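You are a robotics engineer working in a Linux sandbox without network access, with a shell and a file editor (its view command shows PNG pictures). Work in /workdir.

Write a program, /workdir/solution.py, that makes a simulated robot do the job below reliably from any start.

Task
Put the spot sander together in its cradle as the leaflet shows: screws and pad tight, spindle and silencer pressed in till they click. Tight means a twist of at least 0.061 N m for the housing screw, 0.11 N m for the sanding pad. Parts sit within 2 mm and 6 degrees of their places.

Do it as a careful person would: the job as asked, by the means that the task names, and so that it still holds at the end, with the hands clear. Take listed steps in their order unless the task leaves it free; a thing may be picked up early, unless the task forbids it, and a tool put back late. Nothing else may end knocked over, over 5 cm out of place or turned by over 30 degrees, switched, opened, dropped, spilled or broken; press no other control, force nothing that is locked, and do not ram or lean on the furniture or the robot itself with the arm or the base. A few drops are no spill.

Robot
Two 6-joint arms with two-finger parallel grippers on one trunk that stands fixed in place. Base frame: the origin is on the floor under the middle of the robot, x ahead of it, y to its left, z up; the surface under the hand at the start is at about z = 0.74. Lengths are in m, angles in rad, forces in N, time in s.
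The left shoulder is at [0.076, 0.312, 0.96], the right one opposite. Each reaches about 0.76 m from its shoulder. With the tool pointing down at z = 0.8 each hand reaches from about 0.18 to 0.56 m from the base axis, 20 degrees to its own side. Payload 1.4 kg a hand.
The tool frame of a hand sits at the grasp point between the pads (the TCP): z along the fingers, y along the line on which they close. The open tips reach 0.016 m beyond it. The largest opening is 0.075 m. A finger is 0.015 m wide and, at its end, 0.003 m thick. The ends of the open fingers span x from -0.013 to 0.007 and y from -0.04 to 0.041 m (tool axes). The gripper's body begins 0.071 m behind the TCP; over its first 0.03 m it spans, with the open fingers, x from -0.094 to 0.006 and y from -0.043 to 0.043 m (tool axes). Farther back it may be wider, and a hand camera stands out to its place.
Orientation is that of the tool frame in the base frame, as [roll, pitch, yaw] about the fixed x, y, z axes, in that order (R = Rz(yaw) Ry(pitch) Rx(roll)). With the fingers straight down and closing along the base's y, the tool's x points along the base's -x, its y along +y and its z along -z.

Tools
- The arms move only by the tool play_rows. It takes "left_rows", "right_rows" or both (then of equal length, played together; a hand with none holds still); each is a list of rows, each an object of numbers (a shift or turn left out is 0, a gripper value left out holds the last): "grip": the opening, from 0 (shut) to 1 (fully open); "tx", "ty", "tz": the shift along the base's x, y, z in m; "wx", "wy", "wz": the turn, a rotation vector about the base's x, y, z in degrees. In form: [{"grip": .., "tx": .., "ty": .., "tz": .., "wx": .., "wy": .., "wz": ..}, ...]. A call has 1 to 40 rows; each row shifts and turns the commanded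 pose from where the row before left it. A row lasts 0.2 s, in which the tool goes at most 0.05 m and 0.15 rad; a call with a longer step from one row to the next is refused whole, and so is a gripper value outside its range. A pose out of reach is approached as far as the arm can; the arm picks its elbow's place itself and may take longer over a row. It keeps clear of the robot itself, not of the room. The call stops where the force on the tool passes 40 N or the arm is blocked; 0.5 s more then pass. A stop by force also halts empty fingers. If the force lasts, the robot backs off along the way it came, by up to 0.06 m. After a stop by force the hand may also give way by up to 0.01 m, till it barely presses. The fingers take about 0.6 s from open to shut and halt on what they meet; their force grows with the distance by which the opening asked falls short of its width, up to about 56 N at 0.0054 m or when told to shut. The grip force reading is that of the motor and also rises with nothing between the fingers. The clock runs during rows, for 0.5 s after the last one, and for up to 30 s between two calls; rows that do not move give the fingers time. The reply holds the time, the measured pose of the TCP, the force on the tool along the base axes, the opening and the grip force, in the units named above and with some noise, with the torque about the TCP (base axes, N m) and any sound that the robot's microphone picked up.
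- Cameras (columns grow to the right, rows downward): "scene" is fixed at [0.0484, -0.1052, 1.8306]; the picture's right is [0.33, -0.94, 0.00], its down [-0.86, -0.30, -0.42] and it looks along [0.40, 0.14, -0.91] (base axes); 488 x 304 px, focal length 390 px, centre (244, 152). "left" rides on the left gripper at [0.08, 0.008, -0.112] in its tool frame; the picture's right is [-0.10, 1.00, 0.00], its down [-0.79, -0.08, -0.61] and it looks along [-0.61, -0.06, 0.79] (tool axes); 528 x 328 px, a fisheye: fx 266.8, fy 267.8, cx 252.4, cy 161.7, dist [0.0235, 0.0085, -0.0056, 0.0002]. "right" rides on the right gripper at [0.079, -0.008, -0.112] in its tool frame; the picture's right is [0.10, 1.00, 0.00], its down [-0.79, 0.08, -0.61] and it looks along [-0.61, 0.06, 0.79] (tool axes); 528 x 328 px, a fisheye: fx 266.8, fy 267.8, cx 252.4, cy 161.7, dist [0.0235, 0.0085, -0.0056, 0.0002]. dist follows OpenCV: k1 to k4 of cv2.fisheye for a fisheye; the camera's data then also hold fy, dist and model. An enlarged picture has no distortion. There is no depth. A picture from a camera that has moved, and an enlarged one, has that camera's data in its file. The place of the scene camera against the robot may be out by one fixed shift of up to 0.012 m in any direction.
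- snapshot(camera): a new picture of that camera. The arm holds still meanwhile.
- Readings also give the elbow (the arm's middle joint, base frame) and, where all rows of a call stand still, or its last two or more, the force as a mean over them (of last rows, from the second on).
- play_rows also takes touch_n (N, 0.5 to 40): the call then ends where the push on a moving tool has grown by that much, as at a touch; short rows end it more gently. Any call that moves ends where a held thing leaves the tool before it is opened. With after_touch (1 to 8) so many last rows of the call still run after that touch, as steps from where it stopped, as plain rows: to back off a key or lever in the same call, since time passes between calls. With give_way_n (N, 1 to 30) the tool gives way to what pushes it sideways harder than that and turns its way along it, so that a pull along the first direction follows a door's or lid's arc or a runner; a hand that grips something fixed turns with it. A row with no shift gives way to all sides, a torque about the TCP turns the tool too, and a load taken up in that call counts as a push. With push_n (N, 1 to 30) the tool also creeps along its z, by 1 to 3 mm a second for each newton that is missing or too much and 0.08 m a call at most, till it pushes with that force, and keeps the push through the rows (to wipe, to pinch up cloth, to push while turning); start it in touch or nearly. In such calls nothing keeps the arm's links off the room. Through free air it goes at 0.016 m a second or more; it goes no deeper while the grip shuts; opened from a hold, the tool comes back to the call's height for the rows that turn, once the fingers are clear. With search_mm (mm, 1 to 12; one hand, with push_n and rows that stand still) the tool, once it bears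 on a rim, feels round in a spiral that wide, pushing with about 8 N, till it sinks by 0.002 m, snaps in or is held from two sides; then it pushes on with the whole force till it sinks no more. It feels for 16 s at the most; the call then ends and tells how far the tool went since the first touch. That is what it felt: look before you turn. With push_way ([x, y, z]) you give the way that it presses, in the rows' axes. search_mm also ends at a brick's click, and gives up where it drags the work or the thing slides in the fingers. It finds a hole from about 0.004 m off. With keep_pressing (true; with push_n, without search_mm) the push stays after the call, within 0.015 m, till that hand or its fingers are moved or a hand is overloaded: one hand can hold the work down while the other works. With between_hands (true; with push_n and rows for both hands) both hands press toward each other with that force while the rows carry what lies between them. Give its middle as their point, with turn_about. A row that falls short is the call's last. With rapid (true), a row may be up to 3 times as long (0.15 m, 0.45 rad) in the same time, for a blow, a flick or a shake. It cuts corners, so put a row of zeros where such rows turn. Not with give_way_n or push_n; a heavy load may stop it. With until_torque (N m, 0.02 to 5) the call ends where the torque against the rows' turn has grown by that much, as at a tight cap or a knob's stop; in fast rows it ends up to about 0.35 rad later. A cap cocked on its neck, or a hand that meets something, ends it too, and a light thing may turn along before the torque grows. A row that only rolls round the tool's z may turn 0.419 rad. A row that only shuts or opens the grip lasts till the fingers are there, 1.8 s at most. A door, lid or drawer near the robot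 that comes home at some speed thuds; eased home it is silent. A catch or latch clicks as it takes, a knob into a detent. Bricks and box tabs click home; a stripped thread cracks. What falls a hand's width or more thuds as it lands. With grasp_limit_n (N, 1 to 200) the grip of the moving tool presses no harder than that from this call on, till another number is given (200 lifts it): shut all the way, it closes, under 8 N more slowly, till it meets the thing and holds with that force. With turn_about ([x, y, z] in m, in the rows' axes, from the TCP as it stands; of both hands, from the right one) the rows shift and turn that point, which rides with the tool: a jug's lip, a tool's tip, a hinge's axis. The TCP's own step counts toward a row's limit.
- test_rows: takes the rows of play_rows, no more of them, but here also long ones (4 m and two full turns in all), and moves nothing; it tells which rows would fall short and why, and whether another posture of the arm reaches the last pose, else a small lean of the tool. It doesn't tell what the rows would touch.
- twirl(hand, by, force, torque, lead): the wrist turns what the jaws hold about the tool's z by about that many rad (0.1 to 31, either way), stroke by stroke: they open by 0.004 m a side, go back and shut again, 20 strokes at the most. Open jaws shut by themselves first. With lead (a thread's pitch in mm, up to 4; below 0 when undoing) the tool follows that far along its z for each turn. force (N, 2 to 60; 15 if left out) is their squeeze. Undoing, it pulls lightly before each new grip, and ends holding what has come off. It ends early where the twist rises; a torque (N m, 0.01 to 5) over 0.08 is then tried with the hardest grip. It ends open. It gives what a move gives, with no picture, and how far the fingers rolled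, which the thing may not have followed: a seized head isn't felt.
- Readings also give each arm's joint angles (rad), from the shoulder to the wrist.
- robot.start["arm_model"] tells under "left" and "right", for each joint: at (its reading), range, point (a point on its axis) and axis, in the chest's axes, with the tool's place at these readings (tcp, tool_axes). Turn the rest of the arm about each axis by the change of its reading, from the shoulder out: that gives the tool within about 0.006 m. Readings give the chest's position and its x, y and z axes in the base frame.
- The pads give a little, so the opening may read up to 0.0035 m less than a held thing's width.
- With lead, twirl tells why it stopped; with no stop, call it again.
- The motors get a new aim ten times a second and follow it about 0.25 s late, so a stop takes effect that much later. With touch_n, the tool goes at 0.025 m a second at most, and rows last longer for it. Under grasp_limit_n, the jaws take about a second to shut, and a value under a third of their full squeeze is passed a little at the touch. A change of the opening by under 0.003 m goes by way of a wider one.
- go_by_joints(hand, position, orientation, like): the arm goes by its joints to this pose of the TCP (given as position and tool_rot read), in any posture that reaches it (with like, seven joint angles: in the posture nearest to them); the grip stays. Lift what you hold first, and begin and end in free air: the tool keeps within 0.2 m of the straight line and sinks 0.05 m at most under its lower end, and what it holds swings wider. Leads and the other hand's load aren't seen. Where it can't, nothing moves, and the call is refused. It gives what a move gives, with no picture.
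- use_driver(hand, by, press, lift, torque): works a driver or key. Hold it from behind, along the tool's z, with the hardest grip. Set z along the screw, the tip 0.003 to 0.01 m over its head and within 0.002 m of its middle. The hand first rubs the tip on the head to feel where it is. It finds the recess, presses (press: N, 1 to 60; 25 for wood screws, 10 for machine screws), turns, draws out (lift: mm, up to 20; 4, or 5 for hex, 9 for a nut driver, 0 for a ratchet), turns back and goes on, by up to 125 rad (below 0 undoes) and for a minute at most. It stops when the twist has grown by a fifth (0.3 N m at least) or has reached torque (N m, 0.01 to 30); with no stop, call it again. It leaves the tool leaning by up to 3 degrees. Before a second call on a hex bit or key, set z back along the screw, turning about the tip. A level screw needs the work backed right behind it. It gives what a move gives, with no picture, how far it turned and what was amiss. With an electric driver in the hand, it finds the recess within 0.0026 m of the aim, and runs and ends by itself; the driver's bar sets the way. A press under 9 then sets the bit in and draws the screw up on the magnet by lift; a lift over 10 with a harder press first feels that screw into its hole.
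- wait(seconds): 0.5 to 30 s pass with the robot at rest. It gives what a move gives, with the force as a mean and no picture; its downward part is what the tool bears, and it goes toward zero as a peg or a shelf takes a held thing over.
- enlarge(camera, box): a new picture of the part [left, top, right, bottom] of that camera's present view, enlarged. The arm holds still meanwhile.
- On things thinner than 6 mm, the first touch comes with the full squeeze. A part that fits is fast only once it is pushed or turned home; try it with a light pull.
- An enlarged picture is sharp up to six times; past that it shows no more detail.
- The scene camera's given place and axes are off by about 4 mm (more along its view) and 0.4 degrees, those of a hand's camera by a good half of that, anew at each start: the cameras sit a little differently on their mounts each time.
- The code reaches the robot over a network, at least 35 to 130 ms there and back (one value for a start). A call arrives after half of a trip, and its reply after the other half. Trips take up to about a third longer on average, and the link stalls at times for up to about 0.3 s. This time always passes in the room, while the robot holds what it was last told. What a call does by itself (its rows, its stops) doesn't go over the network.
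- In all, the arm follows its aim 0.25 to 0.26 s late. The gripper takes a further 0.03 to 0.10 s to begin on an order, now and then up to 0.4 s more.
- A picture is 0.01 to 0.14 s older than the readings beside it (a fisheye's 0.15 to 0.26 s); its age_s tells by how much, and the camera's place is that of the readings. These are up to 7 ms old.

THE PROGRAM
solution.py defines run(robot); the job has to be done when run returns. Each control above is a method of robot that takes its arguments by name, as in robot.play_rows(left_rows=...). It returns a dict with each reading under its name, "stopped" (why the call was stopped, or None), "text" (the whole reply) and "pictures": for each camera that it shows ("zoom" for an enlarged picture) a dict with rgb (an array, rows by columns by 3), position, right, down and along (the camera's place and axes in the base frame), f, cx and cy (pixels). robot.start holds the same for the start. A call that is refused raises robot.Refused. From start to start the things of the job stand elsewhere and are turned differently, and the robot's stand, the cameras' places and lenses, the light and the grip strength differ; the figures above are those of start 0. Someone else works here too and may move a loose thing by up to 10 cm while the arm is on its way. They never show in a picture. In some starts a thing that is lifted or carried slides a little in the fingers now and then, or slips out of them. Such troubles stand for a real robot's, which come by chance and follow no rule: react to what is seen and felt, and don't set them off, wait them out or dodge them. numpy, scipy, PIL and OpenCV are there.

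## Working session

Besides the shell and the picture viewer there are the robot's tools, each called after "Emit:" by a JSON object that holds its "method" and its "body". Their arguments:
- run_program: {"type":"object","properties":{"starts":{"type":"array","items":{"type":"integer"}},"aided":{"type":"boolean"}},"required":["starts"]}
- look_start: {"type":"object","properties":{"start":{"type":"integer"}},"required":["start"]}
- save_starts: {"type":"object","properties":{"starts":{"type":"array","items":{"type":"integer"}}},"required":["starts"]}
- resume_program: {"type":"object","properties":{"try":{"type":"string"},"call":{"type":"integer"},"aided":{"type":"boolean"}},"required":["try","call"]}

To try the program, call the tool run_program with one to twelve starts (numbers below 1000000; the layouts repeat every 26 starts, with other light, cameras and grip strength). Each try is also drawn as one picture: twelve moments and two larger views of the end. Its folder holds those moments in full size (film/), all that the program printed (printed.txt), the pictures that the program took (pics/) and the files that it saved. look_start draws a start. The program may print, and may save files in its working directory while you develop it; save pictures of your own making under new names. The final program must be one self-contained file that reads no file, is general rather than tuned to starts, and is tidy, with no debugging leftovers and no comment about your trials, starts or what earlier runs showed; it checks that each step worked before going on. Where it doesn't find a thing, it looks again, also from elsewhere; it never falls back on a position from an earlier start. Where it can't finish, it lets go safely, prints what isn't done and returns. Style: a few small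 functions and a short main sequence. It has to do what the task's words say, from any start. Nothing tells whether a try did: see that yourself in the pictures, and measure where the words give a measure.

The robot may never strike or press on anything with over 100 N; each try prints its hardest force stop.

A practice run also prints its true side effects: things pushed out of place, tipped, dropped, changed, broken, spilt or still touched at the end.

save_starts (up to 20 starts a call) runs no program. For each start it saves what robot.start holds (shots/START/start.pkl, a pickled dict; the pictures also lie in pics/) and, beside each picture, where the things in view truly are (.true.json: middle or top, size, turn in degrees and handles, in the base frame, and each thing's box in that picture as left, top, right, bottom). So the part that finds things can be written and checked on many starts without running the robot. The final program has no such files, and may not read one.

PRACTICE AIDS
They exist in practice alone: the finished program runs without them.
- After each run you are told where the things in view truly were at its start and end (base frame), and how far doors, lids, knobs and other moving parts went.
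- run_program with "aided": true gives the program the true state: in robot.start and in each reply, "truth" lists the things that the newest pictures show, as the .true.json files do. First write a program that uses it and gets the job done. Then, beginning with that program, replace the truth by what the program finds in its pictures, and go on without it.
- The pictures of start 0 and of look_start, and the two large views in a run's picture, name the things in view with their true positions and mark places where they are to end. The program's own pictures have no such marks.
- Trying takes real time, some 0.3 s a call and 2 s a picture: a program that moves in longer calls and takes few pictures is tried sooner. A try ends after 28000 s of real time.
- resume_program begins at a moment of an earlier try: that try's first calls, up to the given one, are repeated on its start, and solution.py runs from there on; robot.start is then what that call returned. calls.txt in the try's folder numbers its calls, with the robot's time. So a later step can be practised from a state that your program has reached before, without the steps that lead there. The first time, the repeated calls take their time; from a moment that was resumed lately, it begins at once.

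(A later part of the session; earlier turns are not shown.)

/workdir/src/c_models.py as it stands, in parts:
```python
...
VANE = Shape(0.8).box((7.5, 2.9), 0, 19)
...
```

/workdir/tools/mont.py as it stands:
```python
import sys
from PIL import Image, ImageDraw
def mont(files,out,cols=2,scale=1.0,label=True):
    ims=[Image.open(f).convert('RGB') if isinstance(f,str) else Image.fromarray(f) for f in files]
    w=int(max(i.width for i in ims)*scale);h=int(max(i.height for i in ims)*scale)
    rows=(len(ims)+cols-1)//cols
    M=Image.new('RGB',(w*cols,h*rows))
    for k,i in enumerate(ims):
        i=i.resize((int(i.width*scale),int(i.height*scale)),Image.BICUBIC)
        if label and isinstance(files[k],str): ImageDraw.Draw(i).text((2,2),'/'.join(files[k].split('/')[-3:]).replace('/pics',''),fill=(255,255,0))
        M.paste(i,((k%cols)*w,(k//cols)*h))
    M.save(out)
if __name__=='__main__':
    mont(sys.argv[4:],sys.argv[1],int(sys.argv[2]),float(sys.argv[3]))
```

```bash
cd /workdir; sed -n 20,32p /tmp/top.txt; for s in 0 6; do echo "--- $s"; cut -c1-330 runs/017_start$s/log.txt; done
```

```text
 3854 root      20   0       0      0      0 I   5.0   0.0   0:00.36 kdamond.0
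    1 root      10 -10   70024  16724  10076 S   0.0   0.4   0:41.54 process_a+
    2 root      20   0       0      0      0 S   0.0   0.0   0:00.00 kthreadd
    3 root      20   0       0      0      0 S   0.0   0.0   0:00.00 pool_work+
    4 root       0 -20       0      0      0 I   0.0   0.0   0:00.00 kworker/R+
  PID USER      PR  NI    VIRT    RES    SHR S  %CPU  %MEM     TIME+ COMMAND
    1 root      10 -10   70772  17516  10076 S   0.0   0.4   0:41.65 process_a+
    2 root      20   0       0      0      0 S   0.0   0.0   0:00.00 kthreadd
    3 root      20   0       0      0      0 S   0.0   0.0   0:00.00 pool_work+
    4 root       0 -20       0      0      0 I   0.0   0.0   0:00.00 kworker/R+
    5 root       0 -20       0      0      0 I   0.0   0.0   0:00.00 kworker/R+
  PID USER      PR  NI    VIRT    RES    SHR S  %CPU  %MEM     TIME+ COMMAND
    1 root      10 -10   70220  16988  10076 S   0.0   0.4   0:41.74 process_a+
--- 0
0 start 0 /workdir/runs/017_start0 2
18 == saved setup real 53 sim 28.6
18 ##### silencer right ease 1.2 lean 12.0
20    located [-0.4 7.1 -0.0 -0.0 -0.1 -8.9]
24    width 13.7 in hand err [-0.9 0.0 -1.0 -0.0 -0.2 -0.1]
26    see SILENCER 0.52 63 [1.0 -0.2 2.0 -0.8 0.7 0.0]
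26    seat ease 1.0 heading 27.93 lean 12.34
30    miss out 0.95 across 0.64 z 3.5 [ 0.51 -0.14  0.34] False [ 3.  8.  3. -5. -2.  0.]
32    miss out -0.65 across 0.56 z -2.6 [0.14 0.01 0.05] True [ 3.  7. -6.  2. -1. -3.]
34    miss out 0.12 across 0.75 z 1.1 [0.05 0.64 0.18] True [ 2.  6.  1. -2.  0. -4.]
36    miss out -0.23 across 0.52 z -0.1 [ 0.21  0.58 -0.08] True [  3.  -1.  10. -10.  -2.  -4.]
38    miss out 0.08 across 0.59 z 0.8 [ 0.46 -0.02 -0.13] True [ 4.  3.  8. -6. -5. -2.]
40    miss out 0.27 across -0.24 z -2.2 [-0.41  0.28  0.13] True [ 3.  2.  8. -5. -5. -1.]
42    down 0.03 out 0.99 across 0.40 in by 5.6 [-0.02  0.06  0.22]
44    home 0.03 out 0.90 across 0.24 height 3.1 [0.08 0.08 0.35]
47    result 0.83 138 [-0.4 -0.5 3.3 -0.2 0.2 0.0]
47    TRUE exhaust silencer [  1. -66.  44.] -53.0 0
47 == saved silencer real 117 sim 63.7
47    press right 0.93 12.0 28.15
52   ! heard: snap
52    force 3 [-0.6 0.1 -1.7 -0.1 0.2 -0.0] [-1.  -0.5  3.6] [-0.02 -0.03 -0.01] aim-q [-2. 18. 17. -4. -2. -2.] strain [ 0. 19. 10.  3.  0.  0.]
53    force 6 [-0.8 -0.0 -2.3 -0.2 0.2 -0.0] [-2.8 -0.4  6.1] [ 0.   -0.01  0.01] aim-q [-3. 39. 19.  4. -1. -2.] strain [ 0. 37. 19.  5.  0.  0.]
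54    force 9 [-1.2 -0.2 -2.8 -0.2 0.2 0.0] [ 1.8  1.  10. ] [-0.01  0.01  0.03] aim-q [-2. 55. 31.  4. -2. -0.] strain [ 0. 56. 29.  8.  1.  0.]
55    force 12 [-1.5 -0.2 -3.6 -0.3 0.5 0.0] [-1.7 -0.7 11. ] [-0.01 -0.03 -0.02] aim-q [-1. 70. 47.  1. -3. -0.] strain [ 0. 74. 39. 11.  1.  0.]
56    force 15 [-2.1 -0.4 -4.0 -0.3 0.4 0.1] [-0.4  0.3 15. ] [ 0.   -0.04  0.  ] aim-q [-3. 94. 43. 13. -1. -0.] strain [ 0. 93. 49. 13.  1.  0.]
57    force 18 [-2.1 -0.4 -4.6 -0.3 0.5 0.1] [-0.8 -0.4 18.1] [-0.04 -0.04  0.01] aim-q [ -1. 108.  59.  10.  -3.   1.] strain [  0. 111.  58.  16.   1.   0.]
58    force 21 [-2.1 -0.5 -5.0 -0.5 0.7 0.1] [-1.6 -1.8 20.4] [ 0.01 -0.05  0.02] aim-q [ -2. 122.  78.   6.   1.  -2.] strain [  0. 130.  68.  18.   1.   0.]
59    force 24 [-2.8 -0.8 -5.5 -0.5 0.7 0.1] [-1.7 -0.1 23.8] [-0.03 -0.06 -0.02] aim-q [ -2. 142.  82.  12.   1.  -2.] strain [  0. 148.  78.  20.   1.   0.]
60    force 27 [-4.5 -1.7 -7.4 -0.7 1.1 0.1] [ 0.2  1.2 26.7] [-0.02 -0.06  0.05] aim-q [ -2. 160.  85.  14.   0.  -1.] strain [  0. 167.  88.  23.   2.   0.]
61    force 30 [-5.7 -2.3 -11.8 -0.9 1.6 0.1] [-1.   0.4 27.9] [-0.01 -0.17  0.01] aim-q [ -2. 168.  98.  13.   1.  -1.] strain [  0. 185.  97.  26.   2.   0.]
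64    result 0.84 137 [-0.6 -0.5 2.1 0.1 0.2 0.0]
64    TRUE exhaust silencer [  0. -66.  43.] -53.0 0
64 == saved pressed real 164 sim 92.9
65 probe 0.76 -75 0 left hand would fall short: row 1, 2, 3, 4, 5, 6, 7, 8, 9, 10, 11, 12, 13, 14, 15, 16, 17, 18, 19, 20, 21, 22, 23, 24, 25, 26, 27, 28, 29, 30, 31, 32 (row 1: the arm would meet the robot's body; short by 0.186 m and 0.541 rad; no clear posture reaches the last
66 probe 0.76 -75 20 left hand would fall short: row 1, 2, 3, 4, 5, 6, 7, 8, 9, 10, 11, 12, 13, 14, 15, 16, 17, 18, 19, 20, 21, 22, 23, 24, 25, 26, 27, 28, 29, 30, 31, 32 (row 1: the arm would meet the robot's body; short by 0.194 m and 0.576 rad; no clear posture reaches the last
67 probe 0.76 -75 36 left hand would fall short: row 1, 2, 3, 4, 5, 6, 7, 8, 9, 10, 11, 12, 13, 14, 15, 16, 17, 18, 19, 20, 21, 22, 23, 24, 25, 26, 27, 28, 29, 30, 31, 32 (row 1: the arm would meet the robot's body; short by 0.203 m and 0.628 rad; no clear posture reaches the last
68 probe 0.76 -75 50 left hand would fall short: row 1, 2, 3, 4, 5, 6, 7, 8, 9, 10, 11, 12, 13, 14, 15, 16, 17, 18, 19, 20, 21, 22, 23, 24, 25, 26, 27, 28, 29, 30, 31, 32 (row 1: the arm would meet the robot's body; short by 0.207 m and 0.663 rad; no clear posture reaches the last
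69 probe 0.76 -50 0 left hand would fall short: row 1, 2, 3, 4, 21, 22, 23, 24, 25, 26, 27, 28, 29, 30, 31, 32 (row 1: the arm would meet the other arm; short by 0.048 m and 0.122 rad; no clear posture reaches the last pose from here)
70 probe 0.76 -50 20 left hand would fall short: row 16, 17, 18, 19, 20, 21, 22, 23, 24, 25, 26, 27, 28, 29, 30, 31, 32 (row 16: the arm would meet the robot's body; short by 0.009 m and 0.0 rad; no clear posture reaches the last pose from here)
71 probe 0.76 -50 36 left hand would fall short: row 14, 15, 16, 17, 18, 19, 20, 21, 22, 23, 24, 25, 26, 27, 28, 29, 30, 31, 32 (row 14: the arm would meet the robot's body; short by 0.006 m and 0.0 rad; no clear posture reaches the last pose from here)
72 probe 0.76 -50 50 left hand would fall short: row 17, 18, 19, 20, 21, 22, 23, 24, 25, 26, 27, 28, 29, 30, 31, 32 (row 17: the arm would meet the robot's body; short by 0.009 m and 0.0 rad; no clear posture reaches the last pose from here)
73 probe 0.76 -25 0 left hand would fall short: row 31, 32 (row 31: the arm would meet the robot's body; short by 0.013 m and 0.0 rad; no clear posture reaches the last pose from here; it does with the tool turned by [-0.175, 0.489, 0.0] rad about the base axes)
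74 probe 0.76 -25 20 left hand would fall short: row 20, 21, 22, 23, 24, 25, 26, 27, 28, 29, 30, 31, 32 (row 20: the arm would meet the robot's body; short by 0.004 m and 0.0 rad; no clear posture reaches the last pose from here)
75 probe 0.76 -25 36 left hand would fall short: row 19, 20, 21, 22, 23, 24, 25, 26, 27, 28, 29, 30, 31, 32 (row 19: the arm would meet the robot's body; short by 0.011 m and 0.0 rad; no clear posture reaches the last pose from here)
76 probe 0.76 -25 50 left hand would fall short: row 20, 21, 22, 23, 24, 25, 26, 27, 28, 29, 30, 31, 32 (row 20: joint 3 at its end (1 is at the shoulder); short by 0.008 m and 0.0 rad; no clear posture reaches the last pose from here)
77 probe 0.76 0 0 left hand would fall short: row 31, 32 (row 31: the arm would meet the robot's body; short by 0.006 m and 0.0 rad; no clear posture reaches the last pose from here; it does with the tool turned by [-0.192, 0.192, 0.0] rad about the base axes)
78 probe 0.76 0 20 left hand would fall short: row 22, 23, 24, 25, 26, 27, 28, 29, 30, 31, 32 (row 22: the arm would meet the robot's body; short by 0.012 m and 0.0 rad; no clear posture reaches the last pose from here; it does with the tool turned by [0.0, 0.524, 0.0] rad about
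79 probe 0.76 0 36 left hand would fall short: row 20, 21, 22, 23, 24, 25, 26, 27, 28, 29, 30, 31, 32 (row 20: the arm would meet the robot's body; short by 0.009 m and 0.0 rad; no clear posture reaches the last pose from here)
80 probe 0.76 0 50 left hand would fall short: row 20, 21, 22, 23, 24, 25, 26, 27, 28, 29, 30, 31, 32 (row 20: joint 3 at its end (1 is at the shoulder); short by 0.007 m and 0.0 rad; no clear posture reaches the last pose from here)
81 probe 0.76 25 0 left hand would fall short: row 30, 31, 32 (row 30: the arm would meet the robot's body; short by 0.006 m and 0.0 rad; no clear posture reaches the last pose from here; it does with the tool turned by [-0.227, 0.471, 0.0] rad about the base axes)
82 probe 0.76 25 20 left hand would fall short: row 20, 21, 22, 23, 24, 25, 26, 27, 28, 29, 30, 31, 32 (row 20: the arm would meet the robot's body; short by 0.011 m and 0.0 rad; no clear posture reaches the last pose from here)
83 probe 0.76 25 36 left hand would fall short: row 18, 19, 20, 21, 22, 23, 24, 25, 26, 27, 28, 29, 30, 31, 32 (row 18: the arm would meet the robot's body; short by 0.008 m and 0.0 rad; no clear posture reaches the last pose from here)
84 probe 0.76 25 50 left hand would fall short: row 20, 21, 22, 23, 24, 25, 26, 27, 28, 29, 30, 31, 32 (row 20: joint 3 at its end (1 is at the shoulder); short by 0.008 m and 0.0 rad; no clear posture reaches the last pose from here)
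85 probe 0.85 -75 0 left hand would fall short: row 1, 2, 3, 4, 5, 6, 7, 8, 9, 10, 11, 12, 13, 14, 15, 16, 17, 18, 19, 20, 21, 22, 23, 24, 25, 26, 27, 28, 29, 30, 31, 32 (row 1: the arm would meet the other arm; short by 0.121 m and 0.367 rad; no clear posture reaches the last po
86 probe 0.85 -75 20 left hand would fall short: row 1, 2, 3, 4, 5, 6, 7, 8, 9, 10, 11, 12, 13, 14, 15, 16, 17, 18, 19, 20, 21, 22, 23, 24, 25, 26, 27, 28, 29, 30, 31, 32 (row 1: the arm would meet the robot's body; short by 0.114 m and 0.349 rad; no clear posture reaches the last
87 probe 0.85 -75 36 left hand would fall short: row 1, 2, 3, 4, 5, 6, 7, 8, 9, 10, 11, 12, 13, 14, 15, 16, 17, 18, 19, 20, 21, 22, 23, 24, 25, 26, 27, 28, 29, 30, 31, 32 (row 1: the arm would meet the robot's body; short by 0.109 m and 0.349 rad; no clear posture reaches the last
88 probe 0.85 -75 50 left hand would fall short: row 1, 2, 3, 4, 5, 6, 7, 8, 9, 10, 11, 12, 13, 14, 15, 16, 17, 18, 19, 20, 21, 22, 23, 24, 25, 26, 27, 28, 29, 30, 31, 32 (row 1: the arm would meet the robot's body; short by 0.106 m and 0.349 rad; no clear posture reaches the last
89 probe 0.85 -50 0 left hand would fall short: row 1, 2, 24, 25, 26, 27, 28, 29, 30, 31, 32 (row 1: the arm would meet the other arm; short by 0.043 m and 0.122 rad; no clear posture reaches the last pose from here)
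90 probe 0.85 -50 20 left hand would fall short: row 23, 24, 25, 26, 27, 28, 29, 30, 31, 32 (row 23: the arm would meet the robot's body; short by 0.004 m and 0.0 rad; no clear posture reaches the last pose from here)
91 probe 0.85 -50 36 left hand would fall short: row 23, 24, 25, 26, 27, 28, 29, 30, 31, 32 (row 23: the arm would meet the robot's body; short by 0.009 m and 0.0 rad; no clear posture reaches the last pose from here)
92 probe 0.85 -50 50 left hand would fall short: row 14, 15, 16, 17, 18, 19, 20, 21, 22, 23, 24, 25, 26, 27, 28, 29, 30, 31, 32 (row 14: the arm would meet the robot's body; short by 0.013 m and 0.0 rad; no clear posture reaches the last pose from here)
93 probe 0.85 -25 0 left hand would fall short: row 29, 30, 31, 32 (row 29: the arm would meet the robot's body; short by 0.01 m and 0.0 rad; no clear posture reaches the last pose from here)
94 probe 0.85 -25 20 left hand would fall short: row 26, 27, 28, 29, 30, 31, 32 (row 26: the arm would meet the robot's body; short by 0.012 m and 0.0 rad; no clear posture reaches the last pose from here)
95 probe 0.85 -25 36 left hand would fall short: row 26, 27, 28, 29, 30, 31, 32 (row 26: the arm would meet the robot's body; short by 0.012 m and 0.0 rad; no clear posture reaches the last pose from here)
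96 probe 0.85 -25 50 left hand would fall short: row 18, 19, 20, 21, 22, 23, 24, 25, 26, 27, 28, 29, 30, 31, 32 (row 18: the arm would meet the robot's body; short by 0.007 m and 0.0 rad; no clear posture reaches the last pose from here)
97 probe 0.85 0 0 left hand would fall short: row 29, 30, 31, 32 (row 29: the arm would meet the robot's body; short by 0.009 m and 0.0 rad; no clear posture reaches the last pose from here; it does with the tool turned by [-0.524, 0.0, 0.0] rad about the base axes)
98 probe 0.85 0 20 left hand would fall short: row 26, 27, 28, 29, 30, 31, 32 (row 26: the arm would meet the robot's body; short by 0.011 m and 0.0 rad; no clear posture reaches the last pose from here)
99 probe 0.85 0 36 left hand would fall short: row 26, 27, 28, 29, 30, 31, 32 (row 26: the arm would meet the robot's body; short by 0.009 m and 0.0 rad; no clear posture reaches the last pose from here)
100 probe 0.85 0 50 left hand would fall short: row 19, 20, 21, 22, 23, 24, 25, 26, 27, 28, 29, 30, 31, 32 (row 19: the arm would meet the robot's body; short by 0.004 m and 0.0 rad; no clear posture reaches the last pose from here)
101 probe 0.85 25 0 left hand would fall short: row 29, 30, 31, 32 (row 29: the arm would meet the robot's body; short by 0.009 m and 0.0 rad; no clear posture reaches the last pose from here)
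102 probe 0.85 25 20 left hand would fall short: row 26, 27, 28, 29, 30, 31, 32 (row 26: the arm would meet the robot's body; short by 0.011 m and 0.0 rad; no clear posture reaches the last pose from here)
103 probe 0.85 25 36 left hand would fall short: row 25, 26, 27, 28, 29, 30, 31, 32 (row 25: the arm would meet the robot's body; short by 0.005 m and 0.0 rad; no clear posture reaches the last pose from here)
104 probe 0.85 25 50 left hand would fall short: row 17, 18, 19, 20, 21, 22, 23, 24, 25, 26, 27, 28, 29, 30, 31, 32 (row 17: the arm would meet the robot's body; short by 0.004 m and 0.0 rad; no clear posture reaches the last pose from here)
104 END real 186 cpu 5 sim 92.9
--- 6
0 start 6 /workdir/runs/017_start6 2
8    see CRADLE 0.29 798 [10.6 -14.3 14.3 -0.6 -1.8 1.5]
8 Traceback (most recent call last):
  File "solution.py", line 1505, in run
    try: f(robot)
         ~^^^^^^^
  File "solution.py", line 1520, in run
    st=start_no(robot);log('start',st,os.getcwd(),os.cpu_count());b=setup(robot);save(b,'setup')
                                                                    ~~~~~^^^^^^^
  File "solution.py", line 1489, in setup
    b.travel(a,b.viewpoint(a,np.array([0,0,.03]),d,psi*DEG,lean*DEG));b.sight(a,(0,-.005,.04),.13 if k==0 else .09,.06 if k==0 else .02)
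                                                                      ~~~~~~~^^^^^^^^^^^^^^^^^^^^^^^^^^^^^^^^^^^^^^^^^^^^^^^^^^^^^^^^^^^
  File "solution.py", line 1104, in sight
    raise Trouble('the sander is out of sight')
<run_path>.Trouble: the sander is out of sight

8 END real 17 cpu 1 sim 10.8
```

```bash
cd /workdir; for s in 1 3; do echo "--- $s"; cut -c1-200 runs/017_start$s/log.txt; done
```

```text
--- 1
0 start 1 /workdir/runs/017_start1 2
18 == saved setup real 53 sim 29.2
18 ##### housing right ease 1.13 lean 18.0
20    located [5.3 7.9 0.0 -0.3 0.2 2.2]
25    width 35.1 in hand err [0.5 0.0 -1.0 -0.0 -0.2 -0.0]
27    seat ease 0.95 heading 32.24 lean 17.72
31    miss out 0.47 across 0.05 z 1.5 [ 0.35 -0.12  0.01] False [ 4.  7.  2. -3.  1.  2.]
33    down 0.03 out 0.27 across 0.37 in by 4.4 [0.29 0.09 0.05]
35    home 0.03 out 0.31 across 0.46 height 0.2 [0.13 0.14 0.1 ]
38    result 0.9 336 [-0.1 -0.2 0.1 -0.2 0.0 -0.2]
38    TRUE motor housing [ 0. -1. 66.] -90.0 0
38 == saved housing real 100 sim 56.8
38 ##### screw right ease 1.05 lean 24.0
40    located [-0.4 7.6 -0.0 -0.0 -0.0 0.7]
43    width 6.9 in hand err [-2.1 0.0 -0.7 -0.0 -0.1 0.2]
45    seat ease 0.9 heading 31.96 lean 23.59
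49    miss out -1.38 across -2.44 z 0.9 [-1.    1.04 -0.21] False [ 1.  7.  5. -7.  0.  3.]
51    miss out -0.19 across -0.37 z -0.0 [-0.25  0.5   0.2 ] True [ 2.  1.  9. -7. -3.  2.]
53    miss out 0.84 across 1.23 z -1.2 [0.3  0.13 0.07] True [ 1. -2. 13. -9. -5.  1.]
55    miss out -0.60 across 1.01 z -1.1 [-0.02  0.36  0.18] True [ 1.  1. 10. -8. -3.  1.]
57    miss out -0.14 across 0.51 z -0.3 [-0.19  0.09  0.03] True [  0.   1.  12. -11.   2.   0.]
59    miss out 0.53 across 0.26 z 0.8 [-0.22 -0.12  0.03] True [ 0.  2. 11. -8.  5.  1.]
61    down 0.03 out 1.69 across 0.24 in by 5.3 [-0.42  0.01 -0.03]
63    home 0.03 out 1.91 across 0.23 height 9.3 [-0.49  0.01 -0.1 ]
65    home 0 out 2.75 across -0.04 height 7.1 [-0.5  -0.45 -0.74]
68    result 0.93 63 [-0.3 -0.1 5.1 -0.4 0.3 0.0]
68    TRUE housing screw [-28. -16.  64.] -63.0 0
68 == saved screw real 189 sim 98.2
68    stroke right 184 lean 30.0 from 119.82
70    result 0.9 63 [0.9 0.4 4.4 -0.6 -0.7 0.0]
70    TRUE housing screw [-28. -16.  64.] -63.0 0
75    stroke 0 [-0.3 -0.5 -1.1 0.1 0.2 -0.1] w 7.5 end [-0.6 0.4 -2.2 0.6 0.4 0.2] [0.   0.05 0.05] aim-q [ -3.  14.  -5.  -1. -13.   6.]
80    stroke 1 [-0.2 -0.6 0.3 0.0 -0.1 0.1] w 7.3 end [-0.4 0.0 -2.1 0.3 0.3 0.2] [ 0.01 -0.02  0.  ] aim-q [-2. 14. -6. -2. -9.  6.]
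85    stroke 2 [0.2 0.3 -1.7 -0.1 0.3 -0.0] w 7.5 end [-0.3 0.2 -2.2 0.5 0.2 0.4] [-0.01  0.04  0.01] aim-q [ -2.  11.  -8.   2. -12.   9.]
88    result 0.9 63 [0.0 -0.5 3.1 -0.6 -0.4 0.0]
88    TRUE housing screw [-28. -16.  63.] 123.0 0
93    stroke 3 [-0.9 -0.4 0.1 -0.2 0.2 0.0] w 7.4 end [0.2 0.2 -0.4 0.6 0.1 0.6] [-0.02 -0.01  0.06] aim-q [ -2.  22. -12.  11. -10.  11.]
98    stroke 4 [-0.0 0.2 0.1 0.0 -0.1 0.0] w 7.4 end [-0.2 -0.1 -0.5 0.5 -0.0 0.4] [-0.03  0.01  0.06] aim-q [ -3.  24. -18.  14.  -9.   6.]
103    stroke 5 [-0.2 -0.1 0.8 0.0 0.1 -0.0] w 7.2 end [-0.1 -0.3 -0.9 0.3 0.4 0.5] [ 0.03 -0.03  0.04] aim-q [ -2.  14.   2.  -3. -11.   9.]
106    result 0.92 59 [0.2 -0.6 2.1 -1.0 -0.8 0.0]
106    TRUE housing screw [-28. -16.  62.] -27.0 0
109    stroke 6 [-0.9 -0.2 1.4 -0.1 -0.0 0.0] w 7.2 end [-0.4 1.1 0.8 0.6 0.1 0.6] [-0.01  0.03  0.01] aim-q [ -6.  28. -11.   3.  -8.   8.]
115    stroke 7 [1.2 0.4 0.6 0.1 -0.2 -0.0] w 7.2 end [-0.5 1.2 0.3 0.5 -0.0 0.1] [ 0.04 -0.06  0.03] aim-q [ -5.  12.   7. -13.  -8.   1.]
120    stroke 8 [0.3 0.4 0.8 0.1 -0.2 -0.3] w 7.2 end [-0.2 0.4 0.6 0.3 0.3 0.7] [ 0.06 -0.02  0.  ] aim-q [-3. 17.  3. -5. -9. 12.]
123    see CRADLE 0.59 678 [0.4 0.2 -0.2 0.3 0.4 -0.3]
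123    result 0.83 59 [0.4 -0.9 1.2 -1.0 -0.7 0.0]
123    TRUE housing screw [-28. -16.  61.] 158.0 0
128    stroke 9 [1.2 -0.2 1.7 0.0 -0.4 0.0] w 6.8 end [-1.2 2.6 1.7 0.7 0.5 0.8] [-0.01 -0.04  0.01] aim-q [ -8.  22.  10. -14. -14.   9.]
133    stroke 10 [0.2 0.4 1.7 0.0 -0.0 0.1] w 6.8 end [-0.7 1.5 1.8 0.4 0.2 0.8] [-0.05 -0.01  0.03] aim-q [ -7.  25.   7. -12.  -9.  10.]
138    stroke 11 [-0.6 -0.6 1.7 -0.1 0.1 -0.1] w 6.4 end [-0.8 2.2 1.3 0.3 0.3 0.8] [0.07 0.   0.06] aim-q [ -9.  22.  17. -22.  -8.   9.]
141    result 0.89 41 [1.1 -0.8 0.4 -0.8 -0.8 0.0]
141    TRUE housing screw [-28. -16.  60.] -29.0 0
146    stroke 12 [0.7 0.5 2.1 0.2 -0.2 -0.0] w 6.8 end [1.9 -4.5 2.0 -1.1 -0.5 0.6] [-0.02 -0.01  0.01] aim-q [ -3.  30.  14. -19.  13.   9.]
152    stroke 13 [-0.3 0.1 2.0 0.2 0.2 0.2] w 7.2 end [-1.4 0.8 2.1 -0.3 -0.4 1.4] [0.03 0.02 0.05] aim-q [-11.  51. -12.  -0.  -4.  12.]
157   ! stopped in row 14 (right hand): the held thing left the tool; the commanded pose is now the measured one
157    stroke 14 [0.0 -0.5 2.0 -0.2 -0.3 -0.2] w 6.0 end [2.5 -12.2 1.7 -0.9 -0.1 96.7] [ 0.03 -0.05 -0.05] aim-q [-0.  0.  0.  0. -0.  0.]
161    see SCREW 0.0 0 [0.0 -0.0 0.0 0.0 0.0 0.0]
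161    result 0.0 0 [1.1 -0.8 0.4 0.0 0.0 0.0]
161    TRUE housing screw [-28. -15.  59.] 164.0 0
166    stroke 15 [-8.1 -12.4 -6.6 -3.2 2.7 -0.3] w 0.0 end [-13.4 10.7 -14.2 1.0 2.2 2.2] [0.05 0.01 0.01] aim-q [-10.  19. -25.   3. -21.  11.]
168 == saved screwed real 985 sim 443.1
168 END real 985 cpu 7 sim 443.1
--- 3
0 start 3 /workdir/runs/017_start3 2
18 == saved setup real 53 sim 28.6
18 ##### bearing left ease 0.87 lean 36.0
20    located [7.6 -4.0 0.0 0.1 0.0 4.5]
23    width 26.8 in hand err [-0.8 -0.0 -0.3 -0.2 -0.2 0.1]
25    seat ease 0.73 heading -16.04 lean 35.94
29    miss out -0.99 across -2.91 z 0.6 [ 0.11  0.48 -0.07] False [-1.  4.  4. -5. -0. -1.]
31    miss out 0.71 across 1.01 z -1.5 [ 0.12 -0.12  0.09] False [-2.  2. -1.  4.  1. -4.]
33    miss out -0.59 across -0.03 z 0.9 [-0.23 -0.01  0.13] True [-3.  6. -2.  1.  4. -3.]
35    down 0.03 out -1.78 across 0.19 in by 1.6 [ 0.34  0.47 -0.19]
37    home 0.03 out -2.20 across -0.11 height 1.1 [ 0.31  0.54 -0.26]
40    result 0.85 216 [0.5 0.3 -0.2 0.2 0.5 -0.0]
40    TRUE ball bearing [ 0. -0. 39.] -171.0 0
40 == saved bearing real 100 sim 54.6
40 ##### bronze plate left ease 0.72 lean 30.0
42    located [1.0 -2.7 0.0 0.0 0.0 0.4]
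45    width 55.6 in hand err [1.2 -0.0 -0.9 -0.0 0.1 0.0]
47    seat ease 0.56 heading -92.08 lean 30.33
51    miss out 4.72 across -1.81 z 5.2 [-0.97 -0.65 -0.45] False [-1. -0. 14. -8. -1. -0.]
53    miss out 2.02 across 0.51 z 1.0 [-0.5  -0.22  0.35] True [-2.  5.  8.  2.  4.  4.]
55    miss out 1.69 across 0.65 z 2.2 [-0.37 -0.13  0.22] True [-5.  4.  7. -0.  4. -2.]
57    miss out 0.65 across 0.34 z -1.2 [-0.22  0.25  0.08] True [-4.  2.  7. -4.  7. -5.]
59    down 0.03 out -0.70 across 0.79 in by 4.8 [-0.15  0.09 -0.07]
61    home 0.03 out 0.01 across 0.47 height -0.2 [0.11 0.21 0.38]
64    result 0.91 172 [-0.1 0.3 0.2 -0.1 0.0 0.0]
64 == saved bronze real 167 sim 85.2
64 ##### rotor left ease 0.96 lean 30.0
66    located [-1.2 -8.1 0.0 0.1 -0.0 -1.2]
69    width 30.8 in hand err [0.6 0.0 -0.8 0.2 0.2 0.3]
71    seat ease 0.8 heading -5.54 lean 30.35
75    miss out -1.01 across -4.26 z -0.1 [-0.3  -0.24  0.19] False [-1.  6.  4. -1. -5.  4.]
77    miss out 1.92 across 0.81 z 0.9 [-0.05 -0.2  -0.18] False [-5.  2. 15. -8. -2. -4.]
79    miss out -0.43 across 0.46 z 0.7 [-0.03  0.38 -0.01] True [-5.  4.  8. -9.  1. -1.]
81    miss out 0.28 across 0.61 z -1.2 [-0.37  0.08 -0.03] True [-5.  5.  5. -5.  5.  0.]
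83    miss out -1.01 across 0.24 z 0.5 [-0.2   0.58  0.  ] True [-6.  6.  6. -6.  6.  0.]
85    down 0.03 out 0.39 across 0.26 in by 2.2 [-0.46  0.23  0.05]
87    home 0.03 out -0.27 across 0.28 height -0.1 [-0.41  0.21  0.09]
90    result 0.85 306 [-0.3 -0.2 -0.0 -0.1 -0.0 -0.2]
90    TRUE slotted rotor [-1. -0. 55.] 54.0 0
90 == saved rotor real 227 sim 117.8
90 ##### cylinder left ease 0.97 lean 18.0
92    located [1.2 1.5 0.0 -0.1 0.1 0.1]
95    width 55.2 in hand err [-0.4 -0.0 -1.2 -0.3 0.0 0.1]
97    seat ease 0.85 heading 24.19 lean 17.99
101    miss out 2.47 across -3.80 z 5.0 [-0.42 -0.36 -0.1 ] False [-1. 12. -1. -1. -5.  6.]
103    miss out 0.14 across -1.38 z 2.5 [ 0.14 -0.28  0.15] False [ -4.   8. -12.   3.  -3.   1.]
105    miss out 0.20 across 2.86 z 3.3 [ 0.01 -0.39  0.14] True [ -3.   3.  -9.   6. -10.  -2.]
107    miss out 0.66 across 1.78 z 1.1 [-0.23 -0.15  0.29] True [-3. -6.  1.  0. -1. -3.]
109    miss out 0.03 across 1.46 z -0.6 [ 0.03  0.35 -0.02] True [-4. -7.  2. -2.  5. -4.]
111    miss out -1.40 across 0.23 z -5.5 [0.03 0.75 0.16] True [-5. -2. -7.  3.  8. -4.]
113    down 0.03 out -0.01 across -0.24 in by 6.0 [-0.52  0.24 -0.11]
115    home 0.03 out -0.23 across -0.39 height -0.1 [-0.85  0.05 -0.04]
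118    result 0.86 252 [-0.4 -0.1 0.3 -0.4 -0.0 0.1]
118    TRUE motor cylinder [ 0. -0. 56.] -89.0 0
118 == saved cylinder real 303 sim 157.1
118 ##### vane left ease 0.92 lean 12.0
120    see VANE 0.54 113 [-6.4 -1.7 6.5 0.4 0.6 -1.1]
120 Traceback (most recent call last):
  File "solution.py", line 1505, in run
    try: f(robot)
         ~^^^^^^^
  File "solution.py", line 1537, in run
    do(b,b.vanes[0],before_letting_go=turn_rotor)
    ~~^^^^^^^^^^^^^^^^^^^^^^^^^^^^^^^^^^^^^^^^^^^
  File "solution.py", line 1501, in do
    pick(b,a,part,g);put_in(b,a,**k);truths(b,part.name);save(b,part.name.split()[0])
    ~~~~^^^^^^^^^^^^
  File "solution.py", line 1173, in pick
    raise Trouble(f'the {part.name} is not where it was')
<run_path>.Trouble: the vane is not where it was

120 END real 308 cpu 10 sim 159.7
```

```bash
cd /workdir; awk '/##### vane/{f=1} f' runs/017_start8/log.txt | cut -c1-150 | grep -v "see VANE" | head -70; grep -c "see VANE" runs/017_start8/log.txt; grep "see VANE" runs/017_start8/log.txt | head -8; for s in 0 1 8 6 3; do stat -c '%w %y' runs/017_start$s/log.txt runs/017_start$s/film.png | cut -c12-19,47-55 | tr '\n' ' '; echo; done; ls runs/017_start8/*.jpg | grep VANE | tr '\n' ' ' | sed 's#runs/017_start8/##g'
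```

```text
76 ##### vane left ease 0.8 lean 24.0
78    located [-3.8 -6.3 0.0 0.0 -0.0 -0.7]
82    width 1.9 in hand err [-0.3 0.0 -3.1 -0.0 -0.0 0.1]
84    seat ease 0.87 heading -51.62 lean 23.93
88    miss out -1.18 across -1.15 z -0.2 [-0.46  0.87 -1.16] False [-3.  8.  2. -4. -0. -2.]
90    miss out 0.76 across 1.04 z 2.3 [-0.35  0.22 -0.6 ] True [-6.  6.  5. -4.  7. -5.]
92    miss out 1.83 across -0.52 z 3.1 [-0.14 -0.4  -0.7 ] False [-2.  4.  5. -2. -2. -5.]
94    miss out 0.44 across 1.01 z -1.6 [ 0.3   0.07 -0.19] True [-1.  4. -5.  3. -7.  4.]
96    miss out -1.90 across 0.95 z -4.1 [0.6  0.17 0.13] True [-2.  6. -6.  1. -3. -1.]
98    miss out -0.97 across 0.74 z -0.4 [ 0.03  0.26 -0.32] True [-1. 10. -6.  3. -7. -0.]
100    down 0.03 out 0.58 across 0.19 in by -1.2 [0.41 0.07 0.08]
102    down 0 out 3.30 across -1.20 in by 8.0 [-0.05 -1.26  2.49]
104    home 0.03 out 2.68 across -1.26 height 8.5 [ 0.28 -0.03 -0.02]
104    rotor off 2.91 turn -38.91 [-0.7 -0.1 44.0 0.0 0.0 -15.1]
106    after turn [0.1 -1.2 -10.8 -0.7 0.7 -1.4]
106    rotor off -36.76 turn 0.76 [-0.7 -0.0 44.0 0.0 0.0 -54.8]
109    result 0.88 50 [-0.5 -0.9 1.1 -0.1 0.6 -3.1]
109    TRUE rotor vane [-1. 12. 56.] -93.0 0
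109 == saved vane real 303 sim 150.5
109 ##### vane left ease 0.8 lean 24.0
111    located [-8.4 -2.5 0.1 0.1 0.1 -1.9]
114    width 2.1 in hand err [-0.2 0.0 -1.2 -0.3 -0.0 -0.0]
116    seat ease 0.86 heading -17.04 lean 24.01
118    see CRADLE 0.58 1148 [0.2 0.9 -0.9 1.0 0.0 1.0]
120    miss out 1.39 across -2.37 z 1.6 [ 0.51 -0.01  0.27] False [-4.  8.  3. -2. -3. -3.]
122    miss out -0.32 across 0.54 z -0.1 [-0.13 -0.   -1.03] False [ -7.  24. -30.  22.   9. -12.]
124    miss out 0.94 across 1.06 z 1.7 [-0.1  0.2  0.3] True [ -6.  15. -13.   9.   9.  -5.]
126    miss out -1.02 across 1.27 z -1.5 [-0.35  0.54 -0.59] True [ -5.  16. -18.  12.   9.  -6.]
128    miss out -0.04 across -2.35 z 0.1 [-0.15  0.07 -0.23] False [-2. 11. -7.  5.  1. -8.]
130    miss out 0.02 across 0.83 z 1.4 [ 0.49 -0.2   0.03] True [ -1.   2.   9.  -6. -11.  -1.]
132    down 0.03 out -0.82 across 0.84 in by -3.6 [ 1.07  0.45 -0.11]
134    down 0 out -4.86 across 4.00 in by -3.5 [ 2.04  0.7  -0.85]
136    miss out 0.85 across 1.56 z -0.9 [-0.05 -0.06  0.45] True [  1.   1.   7.  -4. -12.  -1.]
138    miss out 1.13 across 1.72 z 0.9 [-0.14 -0.11  0.35] True [-1.  4.  6. -4. -2.  2.]
140    miss out -1.01 across 0.48 z -0.9 [-0.37  0.29  0.08] True [-2.  5.  3. -4.  5.  1.]
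142    miss out 0.28 across -0.01 z 1.1 [-0.59  0.37  0.36] True [ -3.  -0.  16. -12.  10.  -3.]
144    down 0.03 out 0.54 across 0.02 in by -3.8 [-0.28  0.71  0.19]
146    down 0 out -2.87 across -0.38 in by -3.9 [ 0.23  1.46 -0.97]
148    miss out 0.78 across -0.62 z 1.0 [-0.79  0.65  0.48] True [ -3.  -1.  14. -11.  10.   3.]
150    miss out 0.69 across -1.69 z 1.1 [-0.07  0.16  0.24] False [-2.  3.  5. -4. -1.  1.]
152    miss out -1.26 across 1.06 z -2.7 [ 0.32 -0.12  0.03] True [-1.  8. -9.  7. -9. -2.]
154    miss out -0.01 across 0.35 z -0.1 [ 0.06 -0.19  0.08] True [-2.  6.  2. -0. -6. -3.]
156    miss out 1.29 across 0.77 z 1.0 [ 0.18 -0.22  0.03] True [-1.  4.  5. -3. -5. -3.]
158    miss out -0.19 across 0.18 z -0.5 [-0.1   0.06 -0.22] True [ 0.  7. -1. -1. -5. -1.]
160    down 0.03 out -0.56 across 0.20 in by -4.0 [ 0.34  0.48 -0.1 ]
162    down 0 out -3.85 across -0.41 in by -3.5 [ 1.16  1.13 -0.63]
164    miss out -0.58 across -0.21 z 0.4 [ 0.22  0.31 -0.03] True [-1.  8. -3.  2. -1. -8.]
166    down 0.03 out 0.21 across 0.32 in by -3.9 [ 0.86  0.32 -0.18]
168    down 0 out -5.64 across 1.68 in by -3.6 [ 1.54  1.18 -1.03]
170    miss out 0.75 across 0.69 z 0.8 [-0.31 -0.12  0.47] True [ 0. 10. -8.  8. -3. -4.]
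172    miss out 0.69 across -0.17 z 0.9 [-0.17  0.24  0.29] True [ 0.  7. -2.  2.  1.  1.]
174    down 0.03 out 0.09 across -0.06 in by -4.1 [-0.06  0.16  0.1 ]
176    down 0 out -3.46 across -0.37 in by -4.0 [ 0.69  1.22 -0.27]
178    miss out -0.47 across 0.08 z -0.2 [-0.02  0.23  0.26] True [ 0.  9. -8.  6. -1.  1.]
180    down 0.03 out -0.13 across 0.07 in by -4.2 [0.1  0.59 0.2 ]
182    down 0 out -4.34 across -0.90 in by -3.9 [0.33 1.53 0.08]
182 Traceback (most recent call last):
  File "solution.py", line 1505, in run
    try: f(robot)
         ~^^^^^^^
  File "solution.py", line 1527, in run
    for v in b.vanes[:2]: do(b,v,before_letting_go=turn_rotor)
                          ~~^^^^^^^^^^^^^^^^^^^^^^^^^^^^^^^^^^
  File "solution.py", line 1501, in do
    pick(b,a,part,g);put_in(b,a,**k);truths(b,part.name);save(b,part.name.split()[0])
                     ~~~~~~^^^^^^^^^
  File "solution.py", line 1308, in put_in
    feel_in(bench, arm)
    ~~~~~~~^^^^^^^^^^^^
  File "solution.py", line 1275, in feel_in
0
13:26:44 13:29:50 13:30:12 00:00:00 
13:26:44 13:43:09 13:43:58 00:00:00 
13:26:44 13:35:54 13:36:38 00:00:00 
13:27:32 13:27:49 13:27:56 00:00:00 
13:26:44 13:31:52 13:32:14 00:00:00 
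o0078_VANE.jpg o0084_VANE.jpg o0086_VANE.jpg o0088_VANE.jpg o0090_VANE.jpg o0092_VANE.jpg o0094_VANE.jpg o0096_VANE.jpg o0098_VANE.jpg o0100_VANE.jpg o0102_VANE.jpg o0104_VANE.jpg o0106_VANE.jpg o0109_VANE.jpg o0111_VANE.jpg o0116_VANE.jpg o0118_VANE.jpg o0120_VANE.jpg o0122_VANE.jpg o0124_VANE.jpg o0126_VANE.jpg o0128_VANE.jpg o0130_VANE.jpg o0132_VANE.jpg o0134_VANE.jpg o0136_VANE.jpg o0138_VANE.jpg o0140_VANE.jpg o0142_VANE.jpg o0144_VANE.jpg o0146_VANE.jpg o0148_VANE.jpg o0150_VANE.jpg o0152_VANE.jpg o0154_VANE.jpg o0156_VANE.jpg o0158_VANE.jpg o0160_VANE.jpg o0162_VANE.jpg o0164_VANE.jpg o0166_VANE.jpg o0168_VANE.jpg o0170_VANE.jpg o0172_VANE.jpg o0174_VANE.jpg o0176_VANE.jpg o0178_VANE.jpg o0180_VANE.jpg o0182_VANE.jpg 
```

```bash
cd /workdir; python3 tools/mont.py v/a.png 3 1 runs/017_start0/o0047_SILENCER.jpg runs/017_start0/o0064_SILENCER.jpg runs/017_start6/o0008_CRADLE.jpg runs/017_start3/o0120_VANE.jpg runs/017_start1/o0141_SCREW.jpg runs/017_start1/o0057_SCREW.jpg
```

```text
(no output)
```

View /workdir/v/a.png

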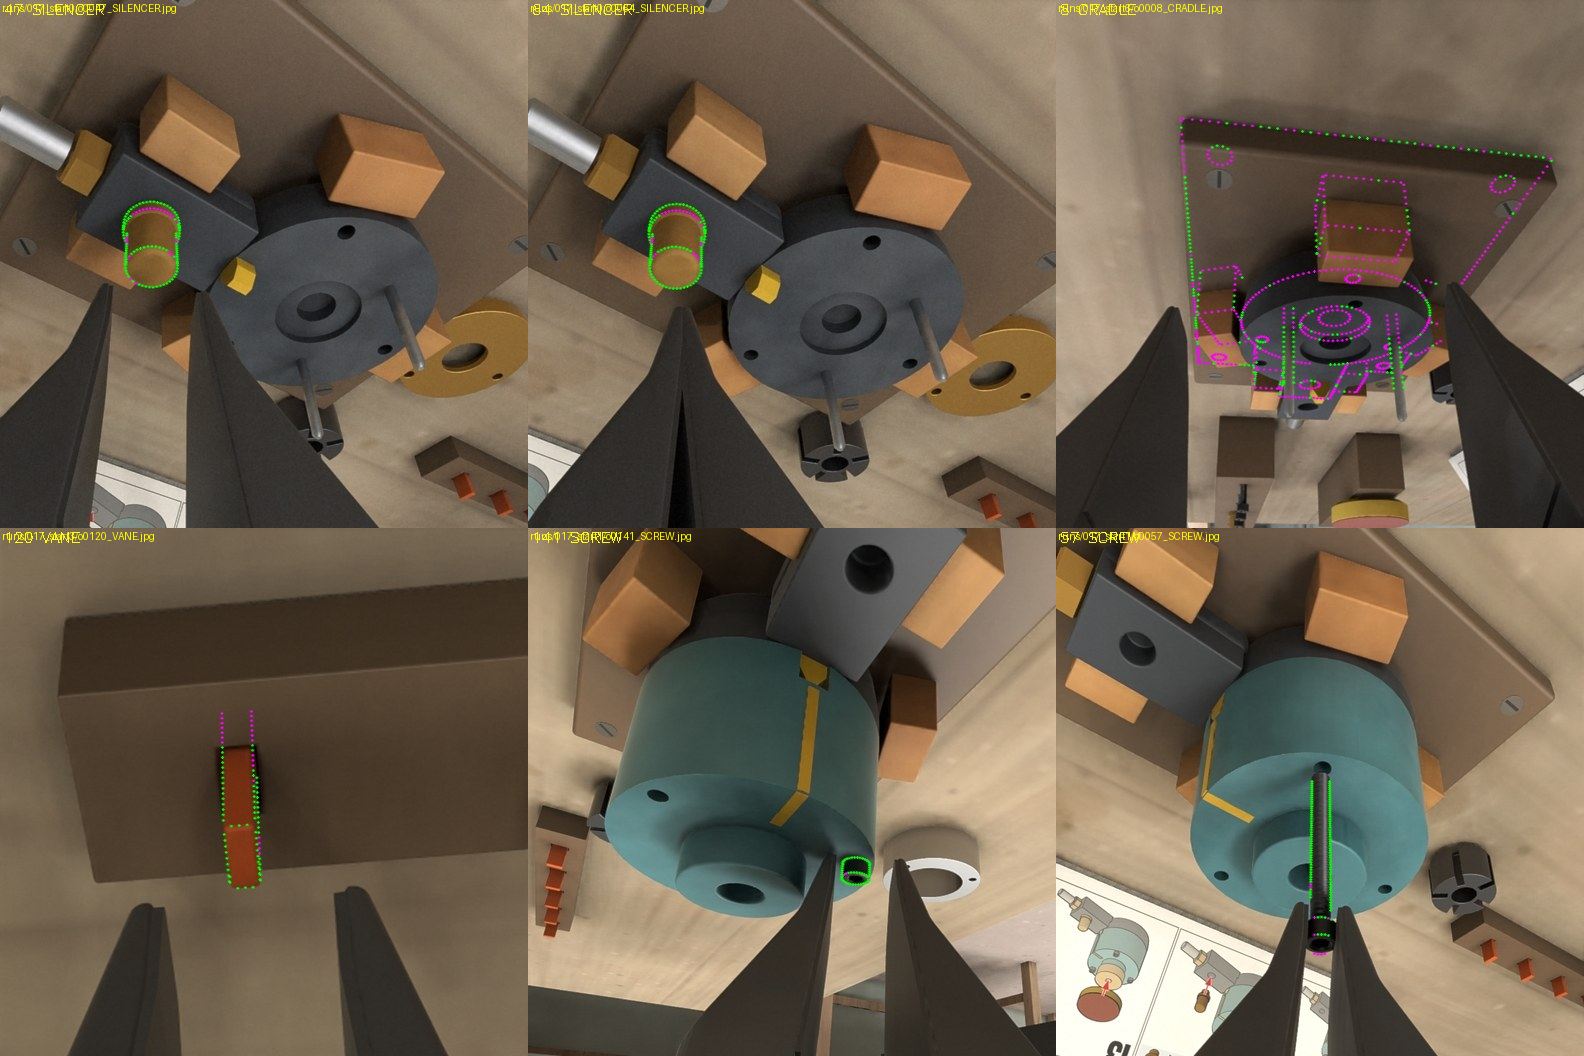

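```bash
cd /workdir; ls runs/017_start8/pics | head -5; ls runs/017_start8/pics/*.png | wc -l; python3 tools/mont.py v/a.png 3 1 runs/017_start8/o0111_VANE.jpg runs/017_start8/o0084_VANE.jpg runs/017_start8/o0180_VANE.jpg runs/017_start8/o0109_VANE.jpg runs/017_start1/o0040_SCREW.jpg runs/017_start0/o0026_SILENCER.jpg
```

```text
000_left.json
000_left.png
000_right.json
000_right.png
000_scene.json
85
```

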